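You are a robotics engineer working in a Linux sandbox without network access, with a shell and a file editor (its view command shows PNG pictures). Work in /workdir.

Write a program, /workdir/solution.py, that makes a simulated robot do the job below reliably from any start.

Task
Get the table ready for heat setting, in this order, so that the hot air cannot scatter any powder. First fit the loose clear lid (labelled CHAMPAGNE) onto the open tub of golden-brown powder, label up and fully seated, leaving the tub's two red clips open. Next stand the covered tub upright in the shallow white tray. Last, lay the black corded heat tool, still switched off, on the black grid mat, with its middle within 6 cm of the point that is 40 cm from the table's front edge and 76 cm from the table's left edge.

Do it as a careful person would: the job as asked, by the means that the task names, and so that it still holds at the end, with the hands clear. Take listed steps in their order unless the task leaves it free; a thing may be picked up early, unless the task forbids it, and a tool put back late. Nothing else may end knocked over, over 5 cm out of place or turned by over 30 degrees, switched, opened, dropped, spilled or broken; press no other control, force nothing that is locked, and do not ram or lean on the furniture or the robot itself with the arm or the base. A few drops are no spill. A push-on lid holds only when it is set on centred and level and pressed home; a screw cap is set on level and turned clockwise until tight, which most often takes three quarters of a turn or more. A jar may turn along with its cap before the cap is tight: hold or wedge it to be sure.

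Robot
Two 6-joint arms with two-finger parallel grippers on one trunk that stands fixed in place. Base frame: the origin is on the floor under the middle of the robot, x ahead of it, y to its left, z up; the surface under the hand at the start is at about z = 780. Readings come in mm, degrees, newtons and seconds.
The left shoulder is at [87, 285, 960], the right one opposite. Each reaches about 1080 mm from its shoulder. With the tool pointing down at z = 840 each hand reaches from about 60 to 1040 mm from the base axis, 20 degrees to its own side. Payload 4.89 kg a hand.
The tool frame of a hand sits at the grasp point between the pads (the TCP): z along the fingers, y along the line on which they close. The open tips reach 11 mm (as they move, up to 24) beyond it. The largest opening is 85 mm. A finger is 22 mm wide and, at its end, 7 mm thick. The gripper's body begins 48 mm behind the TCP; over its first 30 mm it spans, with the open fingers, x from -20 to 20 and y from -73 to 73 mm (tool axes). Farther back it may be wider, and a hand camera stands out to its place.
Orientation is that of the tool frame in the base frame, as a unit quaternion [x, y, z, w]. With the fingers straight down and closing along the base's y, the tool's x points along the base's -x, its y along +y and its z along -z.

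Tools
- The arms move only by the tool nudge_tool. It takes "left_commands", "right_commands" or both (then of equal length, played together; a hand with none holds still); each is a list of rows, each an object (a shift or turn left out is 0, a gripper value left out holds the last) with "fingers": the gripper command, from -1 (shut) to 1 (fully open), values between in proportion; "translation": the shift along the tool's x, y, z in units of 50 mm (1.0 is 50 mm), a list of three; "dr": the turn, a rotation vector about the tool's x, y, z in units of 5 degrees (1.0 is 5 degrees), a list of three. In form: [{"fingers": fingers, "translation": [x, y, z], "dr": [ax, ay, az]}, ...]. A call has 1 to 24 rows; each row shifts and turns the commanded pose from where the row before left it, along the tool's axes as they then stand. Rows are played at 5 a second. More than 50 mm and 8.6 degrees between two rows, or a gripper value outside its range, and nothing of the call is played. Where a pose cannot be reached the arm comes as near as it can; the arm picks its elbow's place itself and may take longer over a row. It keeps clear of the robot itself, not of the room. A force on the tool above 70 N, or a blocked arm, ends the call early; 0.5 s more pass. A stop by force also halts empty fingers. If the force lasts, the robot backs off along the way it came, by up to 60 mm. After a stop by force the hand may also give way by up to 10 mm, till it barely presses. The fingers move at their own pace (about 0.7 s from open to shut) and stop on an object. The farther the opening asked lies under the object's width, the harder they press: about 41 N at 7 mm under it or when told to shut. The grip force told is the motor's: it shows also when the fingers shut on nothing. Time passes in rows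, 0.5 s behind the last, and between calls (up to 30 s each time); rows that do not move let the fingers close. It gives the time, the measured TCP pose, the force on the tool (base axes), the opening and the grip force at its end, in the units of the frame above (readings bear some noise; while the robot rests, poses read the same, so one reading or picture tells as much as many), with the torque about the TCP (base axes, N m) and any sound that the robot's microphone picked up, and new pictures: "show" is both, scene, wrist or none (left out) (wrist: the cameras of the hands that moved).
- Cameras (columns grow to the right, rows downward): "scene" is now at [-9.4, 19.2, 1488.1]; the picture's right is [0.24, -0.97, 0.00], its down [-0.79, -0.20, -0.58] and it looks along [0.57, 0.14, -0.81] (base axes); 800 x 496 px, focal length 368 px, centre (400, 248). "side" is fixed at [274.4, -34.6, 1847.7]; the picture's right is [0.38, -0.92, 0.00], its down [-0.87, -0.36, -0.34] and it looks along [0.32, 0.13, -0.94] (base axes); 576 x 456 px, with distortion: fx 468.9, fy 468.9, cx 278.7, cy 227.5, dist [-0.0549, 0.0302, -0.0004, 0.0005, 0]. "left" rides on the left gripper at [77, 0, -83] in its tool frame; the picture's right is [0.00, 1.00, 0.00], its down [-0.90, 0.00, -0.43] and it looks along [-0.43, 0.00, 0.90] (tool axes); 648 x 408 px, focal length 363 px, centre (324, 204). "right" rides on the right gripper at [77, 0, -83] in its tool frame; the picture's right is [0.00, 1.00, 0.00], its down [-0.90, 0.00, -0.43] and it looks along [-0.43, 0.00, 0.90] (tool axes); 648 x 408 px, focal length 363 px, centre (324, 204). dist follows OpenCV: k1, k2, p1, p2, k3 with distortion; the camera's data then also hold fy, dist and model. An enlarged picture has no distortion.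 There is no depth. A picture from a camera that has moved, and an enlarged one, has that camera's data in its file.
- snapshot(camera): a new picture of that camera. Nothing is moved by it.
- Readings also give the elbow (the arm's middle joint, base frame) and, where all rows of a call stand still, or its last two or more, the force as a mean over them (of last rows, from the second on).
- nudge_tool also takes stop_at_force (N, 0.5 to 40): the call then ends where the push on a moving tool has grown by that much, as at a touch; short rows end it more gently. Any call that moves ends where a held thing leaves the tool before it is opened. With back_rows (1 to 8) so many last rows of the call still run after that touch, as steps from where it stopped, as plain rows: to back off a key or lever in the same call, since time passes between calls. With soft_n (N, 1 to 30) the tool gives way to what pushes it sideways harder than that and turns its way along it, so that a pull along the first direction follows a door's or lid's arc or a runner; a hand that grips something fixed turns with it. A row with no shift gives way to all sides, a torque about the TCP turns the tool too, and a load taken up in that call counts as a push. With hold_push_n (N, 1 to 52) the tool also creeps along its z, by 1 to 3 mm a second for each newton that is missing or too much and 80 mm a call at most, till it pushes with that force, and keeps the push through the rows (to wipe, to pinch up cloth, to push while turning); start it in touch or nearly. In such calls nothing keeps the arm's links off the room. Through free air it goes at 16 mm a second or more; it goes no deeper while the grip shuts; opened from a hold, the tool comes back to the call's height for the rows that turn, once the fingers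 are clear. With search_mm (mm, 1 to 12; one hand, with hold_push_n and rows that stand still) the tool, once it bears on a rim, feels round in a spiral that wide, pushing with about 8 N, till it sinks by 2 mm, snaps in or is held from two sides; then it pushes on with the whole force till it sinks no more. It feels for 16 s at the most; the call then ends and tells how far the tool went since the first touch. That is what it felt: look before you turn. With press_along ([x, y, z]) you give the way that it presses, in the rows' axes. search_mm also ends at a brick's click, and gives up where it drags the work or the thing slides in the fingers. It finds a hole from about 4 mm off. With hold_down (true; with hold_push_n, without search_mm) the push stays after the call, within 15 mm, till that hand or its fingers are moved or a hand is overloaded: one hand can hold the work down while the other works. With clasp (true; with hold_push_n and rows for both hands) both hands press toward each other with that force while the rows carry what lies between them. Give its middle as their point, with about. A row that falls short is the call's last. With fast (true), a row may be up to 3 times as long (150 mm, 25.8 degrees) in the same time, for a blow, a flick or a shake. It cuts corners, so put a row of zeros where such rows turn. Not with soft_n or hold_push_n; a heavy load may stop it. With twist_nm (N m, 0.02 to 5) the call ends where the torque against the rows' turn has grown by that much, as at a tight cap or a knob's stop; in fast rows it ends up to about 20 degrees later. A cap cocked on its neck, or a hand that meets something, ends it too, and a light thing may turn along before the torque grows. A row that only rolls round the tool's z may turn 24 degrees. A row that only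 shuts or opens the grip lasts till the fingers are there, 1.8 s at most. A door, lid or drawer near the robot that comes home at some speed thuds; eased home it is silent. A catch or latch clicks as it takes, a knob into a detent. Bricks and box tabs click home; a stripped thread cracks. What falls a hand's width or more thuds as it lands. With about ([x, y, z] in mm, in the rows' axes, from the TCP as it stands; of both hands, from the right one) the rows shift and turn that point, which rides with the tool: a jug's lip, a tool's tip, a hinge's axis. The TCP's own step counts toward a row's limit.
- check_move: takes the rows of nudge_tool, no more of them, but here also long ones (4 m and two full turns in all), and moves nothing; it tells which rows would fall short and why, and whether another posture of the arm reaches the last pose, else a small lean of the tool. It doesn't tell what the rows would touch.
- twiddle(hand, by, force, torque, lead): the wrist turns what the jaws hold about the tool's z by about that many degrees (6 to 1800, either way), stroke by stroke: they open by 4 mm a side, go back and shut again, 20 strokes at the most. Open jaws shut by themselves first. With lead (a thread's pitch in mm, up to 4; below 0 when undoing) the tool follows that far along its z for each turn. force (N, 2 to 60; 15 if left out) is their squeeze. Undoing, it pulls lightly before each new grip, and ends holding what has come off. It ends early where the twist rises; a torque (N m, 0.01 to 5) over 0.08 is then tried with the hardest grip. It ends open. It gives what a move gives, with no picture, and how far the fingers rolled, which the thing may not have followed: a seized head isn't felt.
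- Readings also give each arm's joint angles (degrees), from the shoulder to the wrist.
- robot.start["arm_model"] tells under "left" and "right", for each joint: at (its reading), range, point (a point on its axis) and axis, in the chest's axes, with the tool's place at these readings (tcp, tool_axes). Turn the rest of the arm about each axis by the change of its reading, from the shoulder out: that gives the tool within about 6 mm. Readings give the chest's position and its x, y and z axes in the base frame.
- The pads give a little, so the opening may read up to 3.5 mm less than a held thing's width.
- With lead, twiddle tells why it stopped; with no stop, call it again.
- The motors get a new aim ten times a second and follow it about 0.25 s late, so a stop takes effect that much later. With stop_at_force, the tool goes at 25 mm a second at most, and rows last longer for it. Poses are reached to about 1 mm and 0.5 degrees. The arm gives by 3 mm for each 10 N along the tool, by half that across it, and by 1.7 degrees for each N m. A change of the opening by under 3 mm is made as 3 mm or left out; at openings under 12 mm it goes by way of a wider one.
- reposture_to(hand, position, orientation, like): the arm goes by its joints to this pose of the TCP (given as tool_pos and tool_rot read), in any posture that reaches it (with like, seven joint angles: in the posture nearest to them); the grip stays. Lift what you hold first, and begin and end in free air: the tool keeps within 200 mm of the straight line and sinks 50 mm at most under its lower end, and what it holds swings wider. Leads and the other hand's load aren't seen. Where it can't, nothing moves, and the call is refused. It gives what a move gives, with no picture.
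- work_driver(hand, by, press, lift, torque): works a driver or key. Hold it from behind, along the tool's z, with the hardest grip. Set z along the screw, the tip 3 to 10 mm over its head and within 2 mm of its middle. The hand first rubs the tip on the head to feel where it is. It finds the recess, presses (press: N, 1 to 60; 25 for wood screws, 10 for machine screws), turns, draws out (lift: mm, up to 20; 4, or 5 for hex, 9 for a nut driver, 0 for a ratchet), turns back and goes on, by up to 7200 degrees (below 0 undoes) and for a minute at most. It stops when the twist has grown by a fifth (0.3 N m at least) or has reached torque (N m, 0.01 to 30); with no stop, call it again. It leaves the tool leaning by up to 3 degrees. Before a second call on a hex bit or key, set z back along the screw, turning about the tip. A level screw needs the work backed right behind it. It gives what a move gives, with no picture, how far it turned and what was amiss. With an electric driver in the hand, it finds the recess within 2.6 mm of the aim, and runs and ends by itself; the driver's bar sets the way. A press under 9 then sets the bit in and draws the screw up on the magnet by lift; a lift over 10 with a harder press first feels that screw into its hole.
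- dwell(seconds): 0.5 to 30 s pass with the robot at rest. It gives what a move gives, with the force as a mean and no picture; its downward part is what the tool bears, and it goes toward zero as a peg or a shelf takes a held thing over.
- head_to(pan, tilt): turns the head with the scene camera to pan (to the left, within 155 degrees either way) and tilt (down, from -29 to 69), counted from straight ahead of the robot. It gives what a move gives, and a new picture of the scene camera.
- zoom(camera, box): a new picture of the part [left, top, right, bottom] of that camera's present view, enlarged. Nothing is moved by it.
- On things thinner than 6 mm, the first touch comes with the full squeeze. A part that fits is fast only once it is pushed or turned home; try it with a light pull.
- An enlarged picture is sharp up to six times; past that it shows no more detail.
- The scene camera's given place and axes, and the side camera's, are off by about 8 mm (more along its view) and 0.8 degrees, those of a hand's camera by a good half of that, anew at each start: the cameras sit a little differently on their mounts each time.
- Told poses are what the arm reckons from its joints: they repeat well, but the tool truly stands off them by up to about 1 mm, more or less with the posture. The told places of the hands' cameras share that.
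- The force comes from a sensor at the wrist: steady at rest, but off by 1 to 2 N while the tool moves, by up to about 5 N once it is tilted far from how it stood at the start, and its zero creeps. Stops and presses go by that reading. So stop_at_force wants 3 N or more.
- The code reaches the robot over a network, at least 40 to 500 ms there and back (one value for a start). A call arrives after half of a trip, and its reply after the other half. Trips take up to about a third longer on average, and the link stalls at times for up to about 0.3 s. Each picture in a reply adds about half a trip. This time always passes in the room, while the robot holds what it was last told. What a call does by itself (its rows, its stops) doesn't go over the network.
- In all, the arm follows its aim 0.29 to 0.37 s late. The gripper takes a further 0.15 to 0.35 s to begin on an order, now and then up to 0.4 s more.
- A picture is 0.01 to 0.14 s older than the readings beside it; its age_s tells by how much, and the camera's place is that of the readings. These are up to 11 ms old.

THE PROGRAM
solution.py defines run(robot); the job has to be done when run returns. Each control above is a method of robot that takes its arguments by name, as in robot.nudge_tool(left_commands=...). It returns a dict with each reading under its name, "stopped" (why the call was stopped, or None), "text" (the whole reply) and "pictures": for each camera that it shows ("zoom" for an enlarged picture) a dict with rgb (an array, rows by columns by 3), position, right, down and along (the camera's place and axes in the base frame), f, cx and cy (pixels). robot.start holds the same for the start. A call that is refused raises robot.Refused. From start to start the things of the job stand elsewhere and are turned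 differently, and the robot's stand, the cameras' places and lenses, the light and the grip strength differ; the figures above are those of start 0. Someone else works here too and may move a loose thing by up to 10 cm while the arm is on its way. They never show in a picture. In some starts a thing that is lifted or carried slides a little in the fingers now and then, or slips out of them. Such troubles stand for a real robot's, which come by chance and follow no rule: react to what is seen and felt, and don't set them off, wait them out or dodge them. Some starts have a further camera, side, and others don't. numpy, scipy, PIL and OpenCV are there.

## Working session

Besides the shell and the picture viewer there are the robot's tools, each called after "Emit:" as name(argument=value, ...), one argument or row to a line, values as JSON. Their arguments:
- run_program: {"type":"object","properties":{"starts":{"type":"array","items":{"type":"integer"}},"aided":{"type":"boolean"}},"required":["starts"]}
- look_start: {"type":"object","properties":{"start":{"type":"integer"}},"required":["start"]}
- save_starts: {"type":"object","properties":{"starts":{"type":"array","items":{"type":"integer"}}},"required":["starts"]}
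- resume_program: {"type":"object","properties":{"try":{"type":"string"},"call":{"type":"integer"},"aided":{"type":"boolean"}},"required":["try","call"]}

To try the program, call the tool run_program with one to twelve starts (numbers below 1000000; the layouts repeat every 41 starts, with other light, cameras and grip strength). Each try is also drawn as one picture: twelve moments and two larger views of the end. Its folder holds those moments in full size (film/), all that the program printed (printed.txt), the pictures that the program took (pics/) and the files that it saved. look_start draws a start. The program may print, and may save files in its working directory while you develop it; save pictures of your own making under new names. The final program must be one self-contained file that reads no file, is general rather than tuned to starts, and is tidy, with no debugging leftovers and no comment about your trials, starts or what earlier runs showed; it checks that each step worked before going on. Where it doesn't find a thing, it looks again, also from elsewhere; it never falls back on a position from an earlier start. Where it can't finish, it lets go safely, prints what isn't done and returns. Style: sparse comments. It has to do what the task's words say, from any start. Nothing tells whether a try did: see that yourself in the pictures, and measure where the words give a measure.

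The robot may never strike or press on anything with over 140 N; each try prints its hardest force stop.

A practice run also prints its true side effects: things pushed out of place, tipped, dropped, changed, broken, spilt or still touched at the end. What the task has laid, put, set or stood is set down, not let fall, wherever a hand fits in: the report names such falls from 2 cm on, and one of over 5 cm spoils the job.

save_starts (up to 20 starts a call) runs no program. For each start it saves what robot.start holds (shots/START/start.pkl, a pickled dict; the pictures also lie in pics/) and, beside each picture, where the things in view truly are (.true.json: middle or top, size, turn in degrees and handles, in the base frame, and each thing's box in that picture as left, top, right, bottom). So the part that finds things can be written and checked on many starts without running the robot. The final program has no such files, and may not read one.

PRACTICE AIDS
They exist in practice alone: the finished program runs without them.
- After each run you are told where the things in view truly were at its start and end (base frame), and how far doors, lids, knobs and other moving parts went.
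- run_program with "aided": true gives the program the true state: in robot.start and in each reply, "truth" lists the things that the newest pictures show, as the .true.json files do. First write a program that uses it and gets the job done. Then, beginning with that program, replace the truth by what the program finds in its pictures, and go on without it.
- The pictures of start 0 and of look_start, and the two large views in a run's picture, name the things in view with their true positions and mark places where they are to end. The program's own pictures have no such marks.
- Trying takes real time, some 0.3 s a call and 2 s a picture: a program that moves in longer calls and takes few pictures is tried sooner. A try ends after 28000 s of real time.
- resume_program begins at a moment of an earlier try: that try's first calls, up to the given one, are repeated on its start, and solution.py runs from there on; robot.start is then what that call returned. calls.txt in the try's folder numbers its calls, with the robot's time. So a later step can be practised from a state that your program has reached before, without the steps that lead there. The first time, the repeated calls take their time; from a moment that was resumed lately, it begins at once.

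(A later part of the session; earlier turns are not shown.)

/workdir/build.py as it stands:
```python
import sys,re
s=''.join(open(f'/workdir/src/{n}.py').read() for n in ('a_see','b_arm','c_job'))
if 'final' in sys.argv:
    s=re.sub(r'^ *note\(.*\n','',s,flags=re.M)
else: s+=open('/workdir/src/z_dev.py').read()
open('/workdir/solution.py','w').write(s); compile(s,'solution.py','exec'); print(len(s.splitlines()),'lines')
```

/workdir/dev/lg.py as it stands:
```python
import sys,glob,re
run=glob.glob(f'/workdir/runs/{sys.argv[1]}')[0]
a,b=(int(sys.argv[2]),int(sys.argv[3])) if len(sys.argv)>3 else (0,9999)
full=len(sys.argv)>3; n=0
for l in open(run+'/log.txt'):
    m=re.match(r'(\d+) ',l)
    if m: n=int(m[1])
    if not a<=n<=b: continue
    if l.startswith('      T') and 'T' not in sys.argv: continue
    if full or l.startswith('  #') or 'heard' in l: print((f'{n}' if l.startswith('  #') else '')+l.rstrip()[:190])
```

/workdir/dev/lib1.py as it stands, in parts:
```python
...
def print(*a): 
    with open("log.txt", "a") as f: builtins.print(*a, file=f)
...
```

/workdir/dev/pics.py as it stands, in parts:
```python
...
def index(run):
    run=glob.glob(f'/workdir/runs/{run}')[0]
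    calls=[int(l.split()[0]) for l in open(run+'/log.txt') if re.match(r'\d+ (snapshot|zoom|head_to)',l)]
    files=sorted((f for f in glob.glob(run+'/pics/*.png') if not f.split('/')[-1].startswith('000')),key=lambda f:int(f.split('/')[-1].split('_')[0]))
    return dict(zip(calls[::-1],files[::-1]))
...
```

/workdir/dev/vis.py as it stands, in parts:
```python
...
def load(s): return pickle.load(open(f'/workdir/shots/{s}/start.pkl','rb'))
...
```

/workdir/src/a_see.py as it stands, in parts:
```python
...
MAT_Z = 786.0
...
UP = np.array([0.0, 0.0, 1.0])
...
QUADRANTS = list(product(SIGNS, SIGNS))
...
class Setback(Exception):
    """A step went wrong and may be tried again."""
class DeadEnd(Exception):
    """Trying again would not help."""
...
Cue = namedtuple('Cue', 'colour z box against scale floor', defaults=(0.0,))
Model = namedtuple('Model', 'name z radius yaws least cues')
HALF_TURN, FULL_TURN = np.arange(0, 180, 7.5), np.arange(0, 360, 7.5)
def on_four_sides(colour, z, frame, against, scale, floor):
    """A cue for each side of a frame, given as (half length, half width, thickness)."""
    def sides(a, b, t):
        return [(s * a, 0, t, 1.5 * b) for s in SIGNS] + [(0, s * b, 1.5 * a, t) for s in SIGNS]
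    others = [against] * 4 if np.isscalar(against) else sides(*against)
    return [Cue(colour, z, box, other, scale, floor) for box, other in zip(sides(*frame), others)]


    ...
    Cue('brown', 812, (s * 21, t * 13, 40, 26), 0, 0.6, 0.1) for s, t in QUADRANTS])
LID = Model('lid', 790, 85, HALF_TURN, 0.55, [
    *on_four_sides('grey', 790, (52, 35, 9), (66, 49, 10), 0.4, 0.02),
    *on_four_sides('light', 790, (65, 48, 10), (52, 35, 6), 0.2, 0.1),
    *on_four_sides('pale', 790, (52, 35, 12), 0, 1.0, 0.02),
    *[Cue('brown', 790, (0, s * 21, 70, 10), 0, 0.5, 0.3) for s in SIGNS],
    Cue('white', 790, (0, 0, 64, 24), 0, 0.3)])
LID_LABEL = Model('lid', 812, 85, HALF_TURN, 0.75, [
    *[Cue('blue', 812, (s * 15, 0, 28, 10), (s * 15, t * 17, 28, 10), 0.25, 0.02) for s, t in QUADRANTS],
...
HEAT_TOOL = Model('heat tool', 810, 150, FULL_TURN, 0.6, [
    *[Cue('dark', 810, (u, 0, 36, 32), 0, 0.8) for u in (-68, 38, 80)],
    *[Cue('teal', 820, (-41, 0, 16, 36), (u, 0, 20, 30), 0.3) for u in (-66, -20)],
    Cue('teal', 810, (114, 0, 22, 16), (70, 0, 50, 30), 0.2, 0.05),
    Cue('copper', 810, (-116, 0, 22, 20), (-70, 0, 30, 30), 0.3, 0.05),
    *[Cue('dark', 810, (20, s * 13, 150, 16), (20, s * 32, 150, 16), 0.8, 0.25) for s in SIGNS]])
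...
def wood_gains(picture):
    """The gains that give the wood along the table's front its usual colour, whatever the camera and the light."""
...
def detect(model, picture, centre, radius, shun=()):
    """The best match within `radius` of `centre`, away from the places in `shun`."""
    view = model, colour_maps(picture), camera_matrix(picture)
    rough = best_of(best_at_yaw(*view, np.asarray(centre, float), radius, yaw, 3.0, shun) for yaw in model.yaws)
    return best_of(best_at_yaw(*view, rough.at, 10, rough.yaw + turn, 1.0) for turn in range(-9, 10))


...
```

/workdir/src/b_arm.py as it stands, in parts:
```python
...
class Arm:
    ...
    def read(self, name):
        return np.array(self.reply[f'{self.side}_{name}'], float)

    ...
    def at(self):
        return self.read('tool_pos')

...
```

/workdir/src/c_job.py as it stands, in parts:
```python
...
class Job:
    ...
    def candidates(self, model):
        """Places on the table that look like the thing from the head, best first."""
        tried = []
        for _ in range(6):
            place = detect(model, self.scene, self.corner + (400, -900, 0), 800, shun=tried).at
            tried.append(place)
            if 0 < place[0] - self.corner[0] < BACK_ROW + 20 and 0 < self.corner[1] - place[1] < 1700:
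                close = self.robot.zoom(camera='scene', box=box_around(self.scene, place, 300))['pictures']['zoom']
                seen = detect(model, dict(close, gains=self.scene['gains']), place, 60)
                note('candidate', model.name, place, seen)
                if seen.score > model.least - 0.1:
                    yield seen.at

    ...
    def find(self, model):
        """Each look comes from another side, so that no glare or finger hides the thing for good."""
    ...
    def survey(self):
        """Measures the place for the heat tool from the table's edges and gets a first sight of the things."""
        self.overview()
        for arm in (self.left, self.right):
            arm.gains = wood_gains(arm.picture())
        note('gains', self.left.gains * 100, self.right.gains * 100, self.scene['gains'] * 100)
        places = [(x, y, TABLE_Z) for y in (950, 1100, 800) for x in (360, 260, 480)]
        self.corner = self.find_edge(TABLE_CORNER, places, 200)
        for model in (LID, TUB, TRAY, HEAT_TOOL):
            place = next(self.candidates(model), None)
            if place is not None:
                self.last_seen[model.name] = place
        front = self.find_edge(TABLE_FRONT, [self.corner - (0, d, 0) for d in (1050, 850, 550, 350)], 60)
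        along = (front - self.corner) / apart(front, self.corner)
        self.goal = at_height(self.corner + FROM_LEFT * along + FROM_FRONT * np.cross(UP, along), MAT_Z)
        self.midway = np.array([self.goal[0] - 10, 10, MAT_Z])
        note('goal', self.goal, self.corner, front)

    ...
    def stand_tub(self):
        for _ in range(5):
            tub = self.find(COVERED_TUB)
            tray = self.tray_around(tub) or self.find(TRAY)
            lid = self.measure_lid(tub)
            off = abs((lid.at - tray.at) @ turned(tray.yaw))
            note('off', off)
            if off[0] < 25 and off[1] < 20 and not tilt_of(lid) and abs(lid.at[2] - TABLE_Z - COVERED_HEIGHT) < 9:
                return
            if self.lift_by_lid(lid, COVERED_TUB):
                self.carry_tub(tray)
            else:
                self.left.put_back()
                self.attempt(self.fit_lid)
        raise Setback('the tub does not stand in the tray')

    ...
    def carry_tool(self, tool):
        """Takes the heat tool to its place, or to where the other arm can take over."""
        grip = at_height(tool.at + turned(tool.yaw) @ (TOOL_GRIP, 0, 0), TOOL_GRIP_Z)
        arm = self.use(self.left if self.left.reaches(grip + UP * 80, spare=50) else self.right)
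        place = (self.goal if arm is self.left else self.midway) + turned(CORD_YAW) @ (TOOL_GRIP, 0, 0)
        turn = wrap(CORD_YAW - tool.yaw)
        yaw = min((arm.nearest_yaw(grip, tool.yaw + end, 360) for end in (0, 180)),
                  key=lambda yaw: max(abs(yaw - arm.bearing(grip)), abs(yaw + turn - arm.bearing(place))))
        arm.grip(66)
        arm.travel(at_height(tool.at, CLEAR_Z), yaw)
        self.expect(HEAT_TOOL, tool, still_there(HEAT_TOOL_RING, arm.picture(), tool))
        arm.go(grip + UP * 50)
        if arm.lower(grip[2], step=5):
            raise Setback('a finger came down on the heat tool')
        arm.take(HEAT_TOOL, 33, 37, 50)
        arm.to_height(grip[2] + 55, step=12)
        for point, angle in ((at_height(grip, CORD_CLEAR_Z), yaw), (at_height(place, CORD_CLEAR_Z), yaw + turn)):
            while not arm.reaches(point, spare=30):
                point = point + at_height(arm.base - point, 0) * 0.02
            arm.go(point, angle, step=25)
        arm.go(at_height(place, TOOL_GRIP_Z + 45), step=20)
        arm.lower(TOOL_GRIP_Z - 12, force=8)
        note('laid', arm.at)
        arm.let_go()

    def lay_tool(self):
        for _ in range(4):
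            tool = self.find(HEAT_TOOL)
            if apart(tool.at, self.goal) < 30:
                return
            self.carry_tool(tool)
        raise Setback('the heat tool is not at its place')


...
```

View /workdir/runs/016_start21/film.png

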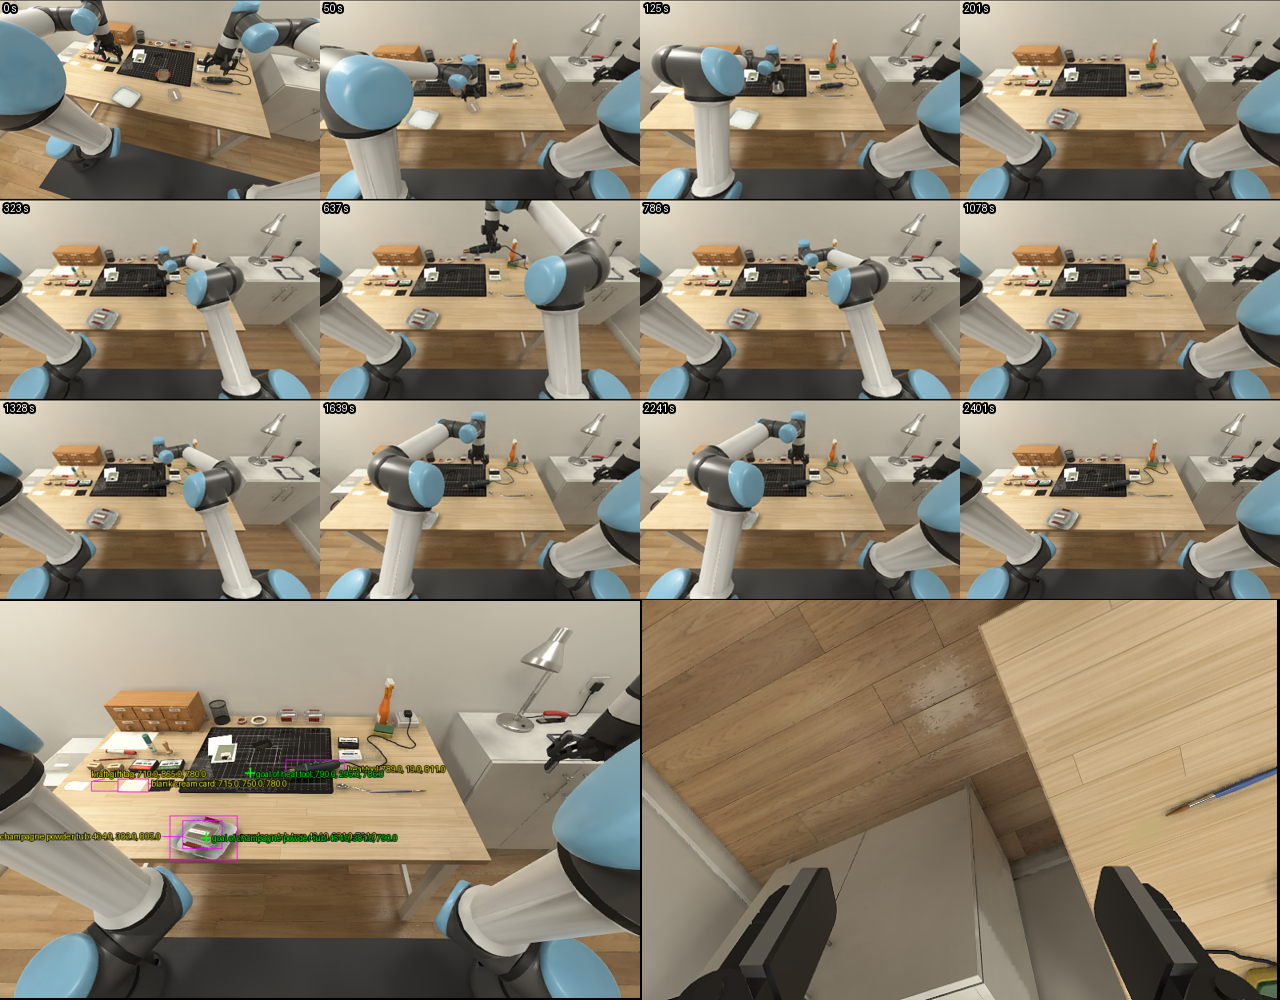

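```bash
cd /workdir && python3 dev/lg.py 016_start29 | cut -c1-170; echo; python3 dev/lg.py 016_start1 | cut -c1-170
```

```text
5  # gains [105.7  98.8  89.4] [123.2 119.  109. ] [72.9 63.  53.8]
7  # edge ([ 393. 1001.  780.] 0 0.92 0.00 0.00)
8  # candidate lid [ 981.9 -180.   790. ] ([1009.6 -177.9  790. ] 122.00 0.57 0.00 0.00)
9  # candidate tub [1109.1  183.5  820. ] ([1113.7  185.7  820. ] 36.50 0.86 0.00 0.00)
10  # candidate tray [536. 467. 795.] ([535.7 466.  795. ] 165.00 0.83 0.00 0.00)
11  # candidate heat tool [ 536. -342.  810.] ([ 538. -343.  810.] 179.00 0.83 0.00 0.00)
13  # edge ([395.3  -0.  780. ] 2 0.93 0.00 0.00)
13  # goal [794.7 241.9 786. ] [ 393. 1001.  780.] [395.3  -0.  780. ]
16  # spot ([ 910.1 -191.   812. ] 80.50 0.89 0.00 0.00) ([ 907.2 -162.6  832.3] 100.65 0.28 11.08 -10.70)
17  # spot ([ 995.3 -163.1  812. ] 105.00 0.86 0.00 0.00) ([1045.4 -195.8  783.3] 110.27 0.29 17.83 -7.80)
18  # spot ([ 866.6 -154.2  812. ] 121.00 0.80 0.00 0.00) ([ 843.4 -155.9  827.7] 120.20 0.24 35.55 -26.97)
21  # spot ([ 906.5 -158.9  812. ] 111.50 0.89 0.00 0.00) ([ 874.8 -130.6  838.5] 100.69 0.27 13.83 -16.30)
22  # spot ([ 994.  -162.4  812. ] 107.00 0.87 0.00 0.00) ([1019.7 -169.4  805.3] 112.67 0.28 19.39 -7.80)
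25  # spot ([ 906.5 -158.9  812. ] 111.50 0.89 0.00 0.00) ([ 899.8 -130.2  833.8] 106.34 0.25 15.40 -23.93)
26  # spot ([ 995.3 -163.1  812. ] 105.00 0.87 0.00 0.00) ([1047.2 -197.7  781. ] 97.13 0.29 7.77 -2.45)
27  # spot ([ 887.5 -212.9  812. ] 13.00 0.75 0.00 0.00) ([ 875.9 -203.5  818.9] 25.11 0.13 23.36 36.48)
30  # candidate lid [ 981.9 -180.   790. ] ([1009.6 -177.9  790. ] 122.00 0.57 0.00 0.00)
33  # spot ([ 906.4 -158.9  812. ] 111.50 0.89 0.00 0.00) ([ 879.7 -122.1  851. ] 107.38 0.27 16.28 -24.44)
34  # spot ([ 995.3 -163.1  812. ] 105.00 0.86 0.00 0.00) ([1047.8 -198.   781.4] 109.47 0.28 17.11 -6.92)
35  # candidate lid [ 636.  -375.7  790. ] ([ 634.  -392.9  790. ] 16.50 0.51 0.00 0.00)
38  # candidate lid [ 502.1 -353.4  790. ] ([ 499.3 -353.6  790. ] 139.00 0.45 0.00 0.00)
41  # spot ([ 555.2 -352.5  790. ] 29.00 0.55 0.00 0.00) ([ 543.1 -355.2  773.5] 13.25 0.12 24.28 -24.22)
42  # candidate lid [ 893.  -181.5  790. ] ([ 890.6 -183.5  790. ] 112.50 0.48 0.00 0.00)
45  # spot ([ 997.6 -181.5  812. ] 88.00 0.88 0.00 0.00) ([1043.5 -201.7  783.4] 87.39 0.37 0.00 0.00)
46  # spot ([ 892.7 -187.6  790. ] 93.00 0.57 0.00 0.00) ([ 868.3 -172.   823.6] 94.26 0.27 0.00 0.00)
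47  # candidate lid [ 425.1 -399.3  790. ] ([ 425.2 -400.3  790. ] 95.50 0.46 0.00 0.00)
50  # spot ([ 333.7 -411.5  812. ] 164.50 0.81 0.00 0.00) ([ 341.3 -417.3  769.9] 180.10 0.14 -6.96 0.49)
54  # spot ([ 908.5 -159.3  812. ] 110.50 0.90 0.00 0.00) ([ 893.7 -134.2  849.2] 124.25 0.26 40.66 21.02)
55  # spot ([1009.8 -198.4  790. ] 62.00 0.57 0.00 0.00) ([1031.5 -204.2  770.6] 78.08 0.29 -10.10 9.71)
56  # spot ([ 897.3 -215.   812. ] 181.50 0.80 0.00 0.00) ([ 905.8 -200.7  821.3] 192.45 0.18 -13.06 -21.34)
60  # spot ([ 910.4 -209.2  812. ] 77.00 0.91 0.00 0.00) ([ 896.8 -224.   818.7] 72.75 0.21 -24.36 -29.72)
61  # spot ([1008.8 -179.9  790. ] 106.50 0.56 0.00 0.00) ([1045.6 -151.6  745. ] 91.82 0.39 6.00 8.78)
65  # spot ([ 864.1 -177.1  812. ] 82.50 0.90 0.00 0.00) ([ 849.1 -185.4  843.4] 93.50 0.23 0.00 0.00)
66  # spot ([ 694.4 -204.1  812. ] 73.00 0.80 0.00 0.00) ([ 683.9 -188.9  832.7] 87.81 0.11 -6.12 7.40)
69  # spot ([1072.2  223.5  812. ] 62.00 0.76 0.00 0.00) ([1058.6  210.5  812.5] 78.56 0.32 -18.48 21.66)
72  # spot ([ 882.9 -223.1  812. ] 169.50 0.86 0.00 0.00) ([ 921.5 -238.4  786.4] 171.49 0.29 34.34 6.60)
73  # spot ([ 685.3 -207.3  812. ] 71.00 0.79 0.00 0.00) ([ 673.7 -198.2  807.9] 74.95 0.11 -10.09 37.69)
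77  # spot ([ 894.2 -648.4  812. ] 5.50 0.88 0.00 0.00) ([ 899.6 -656.1  829.6] 3.72 0.17 -12.45 33.47)
78  # spot ([1145.9 -522.5  812. ] 96.50 0.86 0.00 0.00) ([1163.  -519.7  806.4] 83.77 0.37 -5.36 -18.10)
89  # spot ([550.2 -18.2 812. ] 28.00 0.96 0.00 0.00) ([569.6  -2.7 793. ] 25.21 0.69 0.00 0.00)
94  # calibrate [([572.    0.9 791.6] 25.30 0.83 0.00 0.00), ([565.6   1.2 791.3] 25.22 0.83 0.00 0.00)]
97  # lid ([568.7   1.5 792. ] 25.22 0.86 0.00 0.00)
101  # spot ([555.8   3.2 812. ] 29.00 0.96 0.00 0.00) ([568.4   1.3 793.3] 25.34 0.76 0.00 0.00)
103  # inspect tub [1113.7  185.7  820. ] ([1052.6  265.3  820. ] 52.50 0.96 0.00 0.00)
105  # inspect tub [1052.6  265.3  820. ] ([1051.6  267.4  820. ] 52.50 0.95 0.00 0.00)
105  # pinch left [1019.   230.6  845.3] -37.50 20
108  # still there tub ([1050.3  269.6  820. ] 52.00 0.92 0.00 0.00) ([1051.6  267.4  820. ] 52.50 0.95 0.00 0.00)
111  # detour [919.6 292.9 868.7]
119  # inspect tub [794.7 241.9 820. ] ([796.3 240.7 820. ] 53.50 0.97 0.00 0.00)
122  # rim ([795.3 241.4 827.2] 53.85 0.91 0.00 0.00)
126  # spot ([555.7   3.2 812. ] 29.00 0.96 0.00 0.00) ([568.5   1.4 793.3] 25.31 0.75 0.00 0.00)
129  # lid ([568.7   1.2 792.1] 25.22 0.86 0.00 0.00)
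135  # clips 0 0
140  # hover ([795.8 242.  827.3] 53.80 0.72 0.00 0.00)
140  # held ([794.6 243.1 889.1] 53.94 0.74 0.50 -0.12) [795.4 241.6 897. ] [53.7  0.1 -0.1]
142  # touch 0 0 [-0.3 -0.2  2.1]
143 L t295.8 [796.2, 239.7, 836.4] F[0.2, 0.7, 13.8] o78.0 g23.3 22 ['heard: snap']
143  # press [ 0.  -0.3 -1.2] True
149  # lid ([796.  241.  829.9] 53.98 0.86 0.00 0.00)
152  # spot ([802.6 234.7 812. ] 56.50 0.97 0.00 0.00) ([795.8 240.4 830.6] 54.08 0.87 0.00 0.00)
154  # inspect tray [535.7 466.  795. ] ([536.2 463.8 795. ] 165.00 0.85 0.00 0.00)
156  # lid ([795.7 240.9 829.7] 54.00 0.85 0.00 0.00)
156  # off [308.4 148.2  34.7]
164  # clips 7259 7359
168  # still there tray ([534.2 459.2 801. ] -20.50 0.89 0.00 0.00) ([536.2 463.8 795. ] -15.00 0.85 -0.00 -0.00)
170  # floor [536.1 464.3 833.8]
175  # spot ([535.1 464.5 812. ] 168.00 0.97 0.00 0.00) ([534.3 465.2 830.1] 165.45 0.85 0.00 0.00)
175  # tray around ([536.7 462.5 795. ] 164.00 0.71 0.00 0.00)
177  # lid ([534.7 465.8 828.4] -14.69 0.82 0.00 0.00)
177  # off [ 2.8  2.6 33.4]
180  # inspect heat tool [ 538. -343.  810.] ([ 537.  -349.1  810. ] 179.00 0.88 0.00 0.00)
183  # still there heat tool ([ 532. -348.  810.] 177.00 0.94 0.00 0.00) ([ 537.  -349.1  810. ] 179.00 0.88 0.00 0.00)
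191  # laid [793.  -21.  826.9]
197  # inspect heat tool [793. -21. 810.] ([784.8   1.7 810. ] 284.00 0.69 0.00 0.00)
202  # still there heat tool ([785.3  16.3 810. ] 284.00 0.95 0.00 0.00) ([784.8   1.7 810. ] 284.00 0.69 0.00 0.00)
210  # laid [793.6 -22.5 815. ]
216  # inspect heat tool [793.6 -22.5 810. ] ([782.4  11.8 810. ] 285.00 0.69 0.00 0.00)
219  # still there heat tool ([785.9  13.8 810. ] 287.00 0.96 0.00 0.00) ([782.4  11.8 810. ] 285.00 0.69 0.00 0.00)
227  # laid [804.4 209.2 815.9]
232  # inspect heat tool [804.4 209.2 810. ] ([798.1 240.7 810. ] 284.00 0.69 0.00 0.00)
233  # real time 945.19

5  # gains [78.8 76.6 72.6] [101.6  95.8  88.8] [80.5 78.8 71.3]
7  # edge ([390. 994. 780.] 0 0.91 0.00 0.00)
8  # candidate lid [564.8   2.9 790. ] ([565.7   3.3 790. ] 25.50 0.82 0.00 0.00)
9  # candidate tub [1051.4  145.8  820. ] ([1055.7  148.2  820. ] 34.00 0.86 0.00 0.00)
10  # candidate tray [478.1 413.6 795. ] ([478.1 413.6 795. ] 168.00 0.85 0.00 0.00)
11  # candidate heat tool [ 793.8 -352.4  810. ] ([ 796.6 -354.8  810. ] 264.50 0.85 0.00 0.00)
14  # edge ([ 390.9 -109.   780. ] 1 0.95 0.00 0.00)
14  # goal [790.6 234.3 786. ] [390. 994. 780.] [ 390.9 -109.   780. ]
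17  # spot ([555.6   6.7 812. ] 28.00 0.96 0.00 0.00) ([570.6   3.5 787.4] 24.93 0.64 0.00 0.00)
22  # calibrate [([568.5   0.3 786. ] 25.01 0.69 0.00 0.00), ([572.6  -0.1 785.7] 24.99 0.68 0.00 0.00)]
25  # lid ([570.9  -0.3 791.8] 25.08 0.75 0.00 0.00)
29  # spot ([558.6   2.3 812. ] 28.00 0.96 0.00 0.00) ([570.7   1.3 793.6] 24.96 0.66 0.00 0.00)
31  # inspect tub [1055.7  148.2  820. ] ([1062.1  141.6  820. ] 40.50 0.92 0.00 0.00)
31  # pinch left [1020.5  114.8  845. ] -49.50 35
34  # still there tub ([1058.4  139.7  820. ] 40.50 0.84 0.00 0.00) ([1062.1  141.6  820. ] 40.50 0.92 0.00 0.00)
37  # detour [878.4  52.6 867.8]
45  # inspect tub [790.6 234.3 820. ] ([793.4 234.4 820. ] 41.00 0.97 0.00 0.00)
48  # rim ([793.8 234.5 827.4] 41.72 0.84 0.00 0.00)
52  # spot ([557.7   1.9 812. ] 28.00 0.96 0.00 0.00) ([570.5   1.1 793.8] 25.00 0.68 0.00 0.00)
55  # lid ([570.6  -0.3 791.8] 25.02 0.74 0.00 0.00)
61  # clips 0 0
66  # hover ([793.7 234.7 827.5] 41.71 0.58 0.00 0.00)
66  # held ([795.1 233.8 890.8] 41.64 0.80 0.50 0.04) [794.3 234.2 897.3] [41.6 -0.1 -0.1]
68  # touch 0 0 [-0.2  0.1  2.2]
69 L t149.5 [793.1, 234.6, 835.6] F[-3.6, 1.1, 13.8] o78.4 g38.3 22 ['heard: snap']
69  # press [ 0.  -0.3 -0.9] True
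75  # lid ([793.6 234.7 830.4] 41.70 0.79 0.00 0.00)
78  # spot ([799.3 230.5 812. ] 44.00 0.97 0.00 0.00) ([793.1 236.1 831.6] 41.58 0.83 0.00 0.00)
80  # inspect tray [478.1 413.6 795. ] ([486.8 411.3 795. ] 168.00 0.85 0.00 0.00)
82  # lid ([793.6 234.9 830.3] 41.65 0.79 0.00 0.00)
82  # off [336.8 108.8  35.3]
90  # clips 6600 6686
94  # still there tray ([484.4 404.7 801. ] -18.50 0.88 0.00 0.00) ([486.8 411.3 795. ] -12.00 0.85 -0.00 -0.00)
96  # floor [487.1 411.8 834.1]
101  # spot ([486.1 411.9 812. ] 172.50 0.97 0.00 0.00) ([485.8 413.  830. ] 168.44 0.78 0.00 0.00)
101  # tray around ([487.2 410.5 795. ] 168.00 0.70 0.00 0.00)
103  # lid ([486.5 411.8 827.8] -11.56 0.71 0.00 0.00)
103  # off [ 0.9  1.2 32.8]
106  # inspect heat tool [ 796.6 -354.8  810. ] ([ 790.8 -352.   810. ] 264.50 0.88 0.00 0.00)
109  # still there heat tool ([ 795.  -361.3  810. ] 266.50 0.87 0.00 0.00) ([ 790.8 -352.   810. ] 264.50 0.88 0.00 0.00)
117  # laid [790.6 -22.  827.1]
123  # inspect heat tool [790.6 -22.  810. ] ([789.1  -0.8 810. ] 283.00 0.69 0.00 0.00)
129  # still there heat tool ([782.7   0.8 810. ] 280.50 0.91 0.00 0.00) ([789.1  -0.8 810. ] 283.00 0.69 0.00 0.00)
137  # laid [788.1 -21.2 830.1]
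143  # inspect heat tool [788.1 -21.2 810. ] ([778.6  11.5 810. ] 281.00 0.68 0.00 0.00)
146  # still there heat tool ([779.6  11.7 810. ] 282.00 0.96 0.00 0.00) ([778.6  11.5 810. ] 281.00 0.68 0.00 0.00)
154  # laid [799.9 201.5 815.1]
159  # inspect heat tool [799.9 201.5 810. ] ([795.  235.4 810. ] 285.00 0.70 0.00 0.00)
160  # real time 740.02
```

```bash
cd /workdir && python3 dev/lg.py 016_start29 0 12 | cut -c1-150; cat dev/pics.py; ls runs/016_start29/pics | head -20
```

```text
1 L t3.5 [430.5, 779.5, 1110.1] F[0.4, 0.0, -0.5] o85.2 g0.1
2 R t6.8 [450.1, -600.0, 1100.2] F[0.5, -0.4, -0.1] o85.2 g0.1
3 head_to {'pan': 0, 'tilt': 48}
4 snapshot {'camera': 'left'}
5 snapshot {'camera': 'right'}
5  # gains [105.7  98.8  89.4] [123.2 119.  109. ] [72.9 63.  53.8]
6 L t11.8 [429.9, 820.4, 1119.9] F[-0.6, -0.5, -0.6] o85.2 g0.0
7 snapshot {'camera': 'left'}
7  # edge ([ 393. 1001.  780.] 0 0.92 0.00 0.00)
8 zoom {'camera': 'scene', 'box': [367, 130, 525, 230]}
8  # candidate lid [ 981.9 -180.   790. ] ([1009.6 -177.9  790. ] 122.00 0.57 0.00 0.00)
9 zoom {'camera': 'scene', 'box': [278, 108, 428, 202]}
9  # candidate tub [1109.1  183.5  820. ] ([1113.7  185.7  820. ] 36.50 0.86 0.00 0.00)
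10 zoom {'camera': 'scene', 'box': [128, 206, 340, 339]}
10  # candidate tray [536. 467. 795.] ([535.7 466.  795. ] 165.00 0.83 0.00 0.00)
11 zoom {'camera': 'scene', 'box': [414, 202, 629, 337]}
11  # candidate heat tool [ 536. -342.  810.] ([ 538. -343.  810.] 179.00 0.83 0.00 0.00)
12 L t24.5 [463.0, -177.3, 1122.0] F[-0.1, 0.0, -0.3] o85.2 g0.0
import sys,glob,re,json,cv2,numpy as np
def index(run):
    run=glob.glob(f'/workdir/runs/{run}')[0]
    calls=[int(l.split()[0]) for l in open(run+'/log.txt') if re.match(r'\d+ (snapshot|zoom|head_to)',l)]
    files=sorted((f for f in glob.glob(run+'/pics/*.png') if not f.split('/')[-1].startswith('000')),key=lambda f:int(f.split('/')[-1].split('_')[0]))
    return dict(zip(calls[::-1],files[::-1]))
def pic(run,n):
    f=index(run)[n]; j=json.load(open(f[:-3]+'json')); j=j.get('camera_data',j)
    p={k:(np.array(v) if isinstance(v,list) else v) for k,v in j.items()}; p['rgb']=cv2.imread(f)[...,::-1].copy(); return p
if __name__=='__main__':
    ims=[]
    for a in sys.argv[1:]:
        if not a.isdigit(): run=a; continue
        im=cv2.resize(cv2.imread(index(run)[int(a)]),(648,408)); cv2.putText(im,f'{run} {a}',(5,15),0,0.5,(0,255,255),1); ims.append(im)
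    c=3 if len(ims)>4 else 2
    while len(ims)%c: ims.append(ims[0]*0)
    cv2.imwrite('/workdir/v/m.png',np.vstack([np.hstack(ims[i:i+c]) for i in range(0,len(ims),c)]))
000_left.json
000_left.png
000_right.json
000_right.png
000_scene.json
000_scene.png
000_side.json
000_side.png
004_scene.json
004_scene.png
005_left.json
005_left.png
006_right.json
006_right.png
008_left.json
008_left.png
009_zoom.json
009_zoom.png
010_zoom.json
010_zoom.png
```

```bash
cd /workdir && for r in runs/013* runs/016*; do echo -n "$r: "; grep "# spot" $r/log.txt | sed -E 's/.*\) \(\[([^]]*)\] +([-0-9.]+) ([0-9.]+) .*/\3/' | sort -n | tr '\n' ' '; echo; done; grep -h "# gains" runs/01[36]*/log.txt
```

```text
runs/013_start1: 0.64 0.64 0.68 0.77 0.83 
runs/013_start12: 0.66 0.67 0.72 0.80 0.84 
runs/013_start22: 0.69 0.71 0.81 0.84 0.86 
runs/013_start24: 0.64 0.65 0.65 0.85 0.86 
runs/013_start29: 0.44 0.71 0.74 0.75 0.77 0.84 0.87 0.87 0.87 0.87 
runs/013_start7: 0.62 0.67 0.69 0.82 0.88 
runs/016_start1: 0.64 0.66 0.68 0.78 0.83 
runs/016_start1020: 0.59 0.61 0.62 0.65 0.72 0.74 0.82 
runs/016_start1022: 0.68 0.68 0.69 0.80 0.80 
runs/016_start21: 0.77 0.77 0.77 0.82 0.85 0.86 
runs/016_start28: 0.65 0.68 0.69 0.82 0.85 
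runs/016_start29: 0.11 0.11 0.12 0.13 0.14 0.17 0.18 0.21 0.23 0.24 0.25 0.26 0.27 0.27 0.27 0.28 0.28 0.28 0.29 0.29 0.29 0.29 0.32 0.37 0.37 0.39 0.69 0.75 0.76 0.85 0.87 
runs/016_start40: 0.71 0.72 0.73 0.82 0.87 
runs/016_start8: 0.67 0.68 0.69 0.82 0.86 
  # gains [78.8 76.6 72.6] [101.6  95.8  88.8] [80.5 78.8 71.3]
  # gains [92.5 80.8 71.8] [94.4 95.2 93.4] [79.1 78.4 73. ]
  # gains [85.7 78.  74.1] [110.1 105.3 105. ] [100.   93.6  88.8]
  # gains [72.9 64.5 66.8] [105.1 103.9 107.6] [93.9 89.4 88.8]
  # gains [110.7 108.8 107.6] [103.9 103.2 104.1] [113.4 113.5 112.4]
  # gains [105.7  98.8  89.4] [123.2 119.  109. ] [72.9 63.  53.8]
  # gains [85.7 91.4 96.9] [104.5 100.6 105.8] [101.1 100.  103.3]
  # gains [75.3 64.3 58. ] [72.9 69.3 71.8] [100.5 104.6 101.6]
```

```bash
cd /workdir && python3 dev/pics.py 016_start29 3 8 45 89
```

```text
(no output)
```

View /workdir/v/m.png

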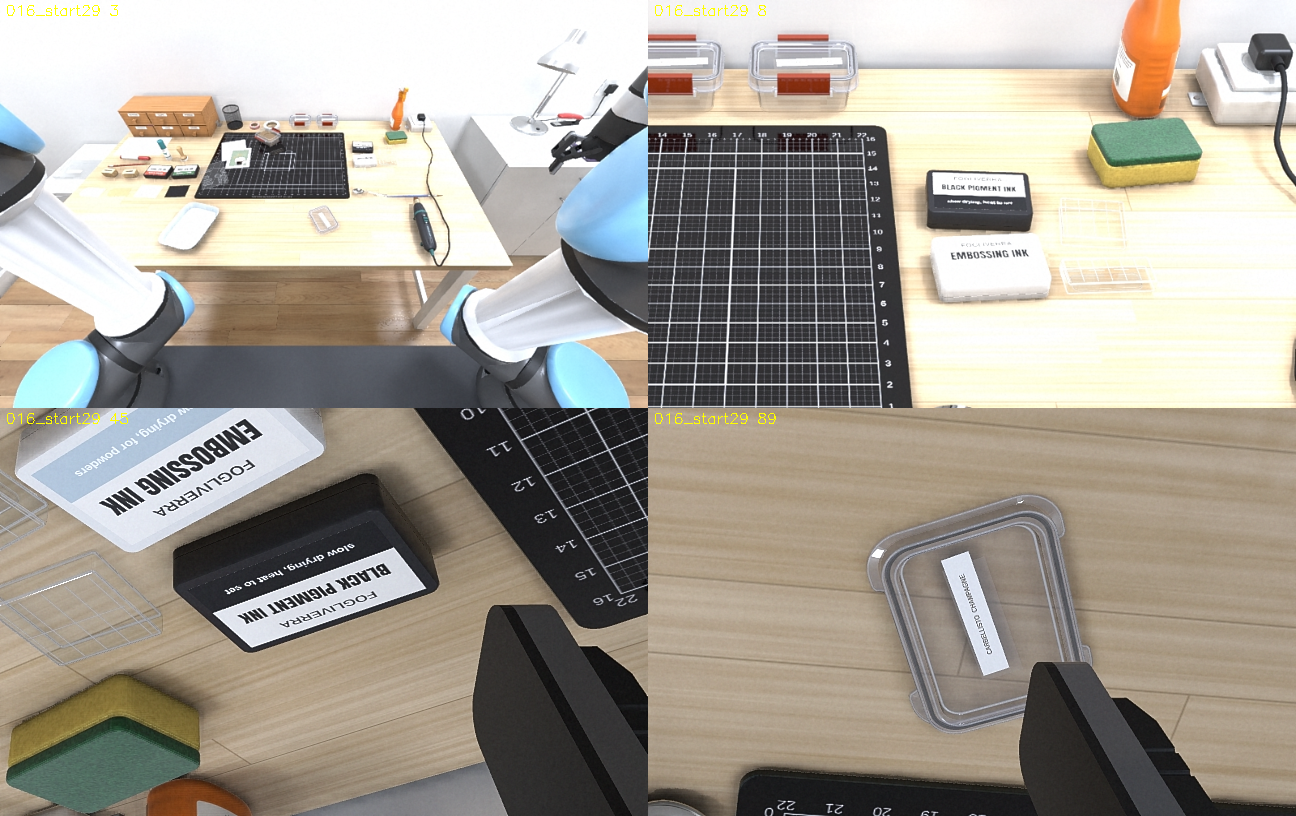

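```bash
cd /workdir && cat dev/t12.py; ls dev; nproc
```

```text
# replay logged detections with the present models
import sys,re,glob; sys.path[:0]=['dev','src']
from pics import pic as rpic, index
import a_see
from a_see import *
from multiprocessing import Pool
cv2.setNumThreads(1)
M={'tray':TRAY,'tub':TUB,'heat tool':HEAT_TOOL,'lid':LID}
def job(run):
    ix=index(run); G={}; out=[]
    for cam in ('left','right','scene'):
        n=[n for n in sorted(ix) if ix[n].endswith(cam+'.png')]
        G[cam]=wood_gains(rpic(run,n[0])) if n else np.ones(3)
    n=0; done=set()
    for l in open(f'runs/{run}/log.txt'):
        m=re.match(r'(\d+) ',l)
        if m: n=int(m[1])
        m=re.match(r'  # (inspect|candidate) ([a-z ]+) \[(.*?)\] \(\[(.*?)\] (\S+) (\S+)',l)
        t=re.match(r'  # tray around \(\[(.*?)\] (\S+) (\S+)',l)
        if m and m[2] in M and m[2] in sys.argv[1].split(','):
            place=np.array(m[3].split(),float); key=(m[1],m[2],*np.round(np.array(m[4].split(),float)/60),round(float(m[6])*8))
            if key in done or float(m[6])<0.45: continue
            done.add(key); cam='scene' if m[1]=='candidate' else ix[n].split('_')[-1][:-4]
            k=detect(M[m[2]],dict(rpic(run,n),gains=G[cam]),place,60 if cam=='scene' else 170)
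            out.append(f'{m[2][:4]}:{cam[0]}({k.at[0]:.0f},{k.at[1]:.0f}) {m[6]}>{k.score:.2f}')
        if t and 'tray' in sys.argv[1] and 'around' not in done:
            done.add('around'); n2=max(k for k in ix if k<=n and ix[k].endswith(('left.png','right.png')))
            k=detect(TRAY_RIM,dict(rpic(run,n2),gains=G['left']),np.array(t[1].split(),float),110); out.append(f'around {t[3]}>{k.score:.2f}')
    return run+' '+' '.join(out)
with Pool(6) as P: print('\n'.join(P.map(job,[r.split('/')[-1] for a in sys.argv[2:] for r in sorted(glob.glob('runs/'+a))])))
colors.py
dims.py
ex1.py
ex2.py
ex3.py
ex4.py
ex5.py
lg.py
lib0.py
lib1.py
mont.py
mont2.py
pics.py
t1.py
t10.py
t11.py
t12.py
t13.py
t2.py
t3.py
t4.py
t5.py
t6.py
t7.py
t8.py
t9.py
vis.py
2
```

```bash
cd /workdir && cat > dev/t14.py <<'EOF'
import sys,glob,json,pickle; sys.path[:0]=['dev','src']
from pics import pic as rpic, index
from a_see import *
from multiprocessing import Pool
cv2.setNumThreads(1)
LID2 = Model('lid', 790, 85, HALF_TURN, 0.55, [
    *on_four_sides('grey', 790, (52, 35, 9), (66, 49, 10), 0.4, 0.4),
    *on_four_sides('light', 790, (65, 48, 10), (52, 35, 6), 0.2, 0.02),
    *on_four_sides('pale', 790, (52, 35, 12), 0, 1.0, 0.02),
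    *[Cue('blue', 790, (s*15, 0, 28, 10), (s*15, t*20, 28, 10), 0.15, 0.05) for s,t in QUADRANTS],
    Cue('white', 790, (0, 0, 64, 24), 0, 0.3)])
def job(a):
    if a.startswith('s'):
        s=a[1:]; p=pickle.load(open(f'shots/{s}/start.pkl','rb'))['pictures']['scene']
        T={t['name']:t for t in json.load(open(f'shots/{s}/pics/000_scene.true.json'))['things']}
        if 'champagne tub lid' not in T: return f'{a} hidden'
        true=np.array(T['champagne tub lid']['centre'])
    else:
        ix=index(a); p=rpic(a,[n for n in sorted(ix) if ix[n].endswith('scene.png')][0])
        s=int(a.split('start')[1]); 
        T={t['name']:t for t in json.load(open(f'shots/{s}/pics/000_scene.true.json'))['things']}
        if 'champagne tub lid' not in T: return f'{a} hidden'
        true=np.array(T['champagne tub lid']['centre'])
    p=dict(p,gains=wood_gains(p)); out=f'{a:14s} g{p["gains"].min():.2f}'
    for m in (LID,LID2):
        t=detect(m,p,true,35); f=detect(m,p,true+(200,100,0),700,shun=[true])
        out+=f' | {t.score:.2f} vs {f.score:.2f} ({f.at[0]-true[0]:.0f},{f.at[1]-true[1]:.0f}){" !!" if f.score>t.score-0.02 else ""}'
    return out
jobs=[r.split('/')[-1] for r in sorted(glob.glob('runs/01[36]*'))]+[f's{k}' for k in range(0,41,1)]
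with Pool(2) as P: print('\n'.join(P.map(job,jobs)))
EOF
time python3 dev/t14.py
```

```text
013_start1     g0.71 | 0.76 vs 0.58 (391,-174) | 0.80 vs 0.61 (235,640)
013_start12    g0.98 | 0.74 vs 0.54 (416,-209) | 0.78 vs 0.63 (692,113)
013_start22    g0.81 | 0.74 vs 0.54 (444,-206) | 0.77 vs 0.69 (711,94)
013_start24    g1.06 | 0.74 vs 0.54 (406,-180) | 0.78 vs 0.65 (684,123)
013_start29    g0.54 | 0.32 vs 0.55 (364,-183) !! | 0.65 vs 0.61 (66,-392)
013_start7     g1.02 | 0.77 vs 0.56 (394,-183) | 0.80 vs 0.70 (669,129)
016_start1     g0.71 | 0.76 vs 0.58 (390,-174) | 0.80 vs 0.60 (235,640)
016_start1020  g0.73 | 0.75 vs 0.57 (371,-190) | 0.80 vs 0.65 (644,104)
016_start1022  g0.89 | 0.72 vs 0.56 (393,-190) | 0.75 vs 0.69 (670,124)
016_start21    g0.89 | 0.75 vs 0.58 (393,-180) | 0.79 vs 0.64 (255,639)
016_start28    g1.12 | 0.77 vs 0.57 (378,-171) | 0.80 vs 0.63 (651,-30)
016_start29    g0.54 | 0.33 vs 0.55 (364,-183) !! | 0.65 vs 0.62 (65,-392)
016_start40    g1.00 | 0.79 vs 0.55 (391,-196) | 0.81 vs 0.65 (666,-21)
016_start8     g1.01 | 0.74 vs 0.52 (349,-187) | 0.79 vs 0.62 (704,130)
s0 hidden
s1             g0.71 | 0.71 vs 0.54 (389,-171) | 0.75 vs 0.61 (673,-24)
s2             g1.00 | 0.76 vs 0.51 (319,-183) | 0.79 vs 0.68 (671,-17)
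s3             g1.07 | 0.74 vs 0.53 (402,-187) | 0.77 vs 0.66 (674,115)
s4             g1.03 | 0.71 vs 0.52 (423,-218) | 0.74 vs 0.62 (709,102)
s5             g1.20 | 0.74 vs 0.54 (649,-18) | 0.76 vs 0.66 (656,-18)
s6             g0.95 | 0.65 vs 0.57 (402,-199) | 0.67 vs 0.62 (-238,485)
s7             g1.06 | 0.66 vs 0.56 (396,-186) | 0.67 vs 0.69 (677,126) !!
s8             g1.03 | 0.71 vs 0.52 (350,-186) | 0.76 vs 0.62 (706,-20)
s9             g1.10 | 0.76 vs 0.52 (669,-26) | 0.80 vs 0.67 (682,119)
s10            g0.93 | 0.68 vs 0.56 (327,-190) | 0.71 vs 0.65 (680,-26)
s11            g1.03 | 0.69 vs 0.53 (645,-18) | 0.72 vs 0.66 (653,126)
s12            g1.01 | 0.69 vs 0.51 (424,-206) | 0.71 vs 0.67 (709,117)
s13            g1.07 | 0.74 vs 0.52 (307,-203) | 0.77 vs 0.65 (648,-28)
s14 hidden
s15            g1.02 | 0.74 vs 0.52 (376,-193) | 0.78 vs 0.65 (-237,528)
s16            g1.07 | 0.70 vs 0.52 (373,-174) | 0.72 vs 0.65 (658,-9)
s17            g1.09 | 0.63 vs 0.52 (334,-190) | 0.64 vs 0.68 (689,123) !!
s18            g0.80 | 0.74 vs 0.55 (384,-166) | 0.78 vs 0.63 (656,136)
s19            g0.90 | 0.70 vs 0.55 (426,-205) | 0.74 vs 0.66 (712,-33)
s20            g1.06 | 0.76 vs 0.52 (240,585) | 0.78 vs 0.66 (-234,504)
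s21            g0.89 | 0.72 vs 0.53 (313,-188) | 0.77 vs 0.62 (260,572)
s22            g0.83 | 0.73 vs 0.57 (445,-208) | 0.76 vs 0.63 (710,95)
s23            g1.07 | 0.63 vs 0.57 (609,115) | 0.65 vs 0.63 (620,-37)
s24            g1.09 | 0.73 vs 0.55 (404,-181) | 0.76 vs 0.66 (687,125)
s25 hidden
s26 hidden
s27            g0.96 | 0.72 vs 0.57 (313,-174) | 0.76 vs 0.64 (647,130)
s28            g1.14 | 0.70 vs 0.57 (377,-187) | 0.72 vs 0.68 (648,-22)
s29            g0.56 | 0.49 vs 0.51 (320,-185) !! | 0.67 vs 0.63 (61,-394)
s30 hidden
s31            g1.06 | 0.69 vs 0.54 (369,-179) | 0.71 vs 0.63 (633,-37)
s32            g0.95 | 0.74 vs 0.56 (46,-274) | 0.79 vs 0.64 (-228,514)
s33            g1.39 | 0.78 vs 0.53 (403,752) | 0.81 vs 0.64 (395,734)
s34            g0.95 | 0.67 vs 0.53 (392,-185) | 0.71 vs 0.62 (669,116)
s35            g1.02 | 0.74 vs 0.51 (565,-481) | 0.78 vs 0.67 (609,-45)
s36 hidden
s37            g1.05 | 0.74 vs 0.54 (261,615) | 0.76 vs 0.67 (682,148)
s38            g1.00 | 0.65 vs 0.50 (452,-194) | 0.71 vs 0.65 (669,-38)
s39            g0.89 | 0.72 vs 0.46 (468,747) | 0.75 vs 0.66 (692,131)
s40            g1.05 | 0.71 vs 0.53 (323,-195) | 0.74 vs 0.65 (669,-26)
real	0m49.067s
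user	1m32.237s
sys	0m1.418s
```

```bash
cd /workdir && python3 - <<'EOF'
import re
p='src/a_see.py'; s=open(p).read()
old=s[s.index("LID = Model('lid'"):s.index("LID_LABEL = ")]
new="""LID = Model('lid', 790, 85, HALF_TURN, 0.62, [
    *on_four_sides('grey', 790, (52, 35, 9), (66, 49, 10), 0.4, 0.3),
    *on_four_sides('light', 790, (65, 48, 10), (52, 35, 6), 0.2, 0.02),
    *on_four_sides('pale', 790, (52, 35, 12), 0, 1.0, 0.02),
    *[Cue('blue', 790, (s * 15, 0, 28, 10), (s * 15, t * 20, 28, 10), 0.15, 0.1) for s, t in QUADRANTS],
    Cue('white', 790, (0, 0, 64, 24), 0, 0.3)])
"""
open(p,'w').write(s.replace(old,new))
EOF
sed -i 's/Pool(6)/Pool(2)/' dev/t12.py; python3 dev/t12.py lid '01[36]*'; sed -i 's/for m in (LID,LID2)/for m in (LID,)/; s/+\[f.s{k}. for k in range(0,41,1)\]/+["s29","s6","s23","s17","s1028","s1029"]/' dev/t14.py; python3 dev/t14.py
```

```text
013_start1 lid:s(565,3) 0.83>0.84
013_start12 lid:s(477,36) 0.75>0.84
013_start22 lid:s(581,-64) 0.77>0.83
013_start24 lid:s(479,-52) 0.83>0.84
013_start29 lid:s(568,4) 0.69>0.73
013_start7 lid:s(472,-42) 0.85>0.86
016_start1 lid:s(565,3) 0.82>0.85
016_start1020 lid:s(509,-8) 0.82>0.85
016_start1022 lid:s(519,1) 0.81>0.83
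016_start21 lid:s(568,50) 0.82>0.84
016_start28 lid:s(465,4) 0.85>0.87
016_start29 lid:s(1012,-181) 0.57>0.56 lid:s(635,-392) 0.51>0.60 lid:s(444,-374) 0.45>0.49 lid:s(884,-184) 0.48>0.62 lid:s(446,-372) 0.46>0.48
016_start40 lid:s(461,45) 0.82>0.85
016_start8 lid:s(534,0) 0.80>0.83
013_start1     g0.71 | 0.79 vs 0.58 (235,640)
013_start12    g0.98 | 0.77 vs 0.62 (692,114)
013_start22    g0.81 | 0.77 vs 0.67 (711,94)
013_start24    g1.06 | 0.77 vs 0.64 (684,123)
013_start29    g0.54 | 0.61 vs 0.58 (66,-392)
013_start7     g1.02 | 0.80 vs 0.68 (669,129)
016_start1     g0.71 | 0.80 vs 0.57 (234,640)
016_start1020  g0.73 | 0.79 vs 0.64 (644,104)
016_start1022  g0.89 | 0.74 vs 0.66 (670,124)
016_start21    g0.89 | 0.78 vs 0.61 (255,639)
016_start28    g1.12 | 0.80 vs 0.60 (651,-30)
016_start29    g0.54 | 0.61 vs 0.60 (65,-392) !!
016_start40    g1.00 | 0.81 vs 0.64 (666,-21)
016_start8     g1.01 | 0.78 vs 0.60 (704,130)
s29            g0.56 | 0.64 vs 0.61 (61,-394)
s6             g0.95 | 0.67 vs 0.64 (682,-29)
s23            g1.07 | 0.65 vs 0.61 (620,-37)
s17            g1.09 | 0.64 vs 0.66 (689,123) !!
s1028          g0.93 | 0.78 vs 0.62 (662,110)
s1029          g1.01 | 0.79 vs 0.62 (663,108)
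```

```bash
cd /workdir && python3 - <<'EOF'
p='src/a_see.py'; s=open(p).read()
s=s.replace("LID = Model('lid', 790, 85, HALF_TURN, 0.62, [","LID = Model('lid', 790, 85, HALF_TURN, 0.7, [")
open(p,'w').write(s)
p='src/c_job.py'; s=open(p).read()
def rep(a,b):
    global s
    assert s.count(a)==1,a
    s=s.replace(a,b)
rep("np.array([self.goal[0] - 10, 10, MAT_Z])","np.array([self.goal[0] - 25, 30, MAT_Z])")
rep("grip + UP * 80, spare=50)","grip + UP * 80, spare=40)")
rep("raise Setback('the tub does not stand in the tray')","raise DeadEnd('the tub does not stand in the tray')")
rep("""        for _ in range(4):
            tool = self.find(HEAT_TOOL)""","""        for _ in range(6):
            tool = self.find(HEAT_TOOL)""")
rep("raise Setback('the heat tool is not at its place')","raise DeadEnd('the heat tool is not at its place')")
open(p,'w').write(s)
EOF
python3 build.py; python3 -c "print([2050+k for k in (21,2,3,4,5,6,9,10,11,13,14,15)])"
```

```text
895 lines
[2071, 2052, 2053, 2054, 2055, 2056, 2059, 2060, 2061, 2063, 2064, 2065]
```

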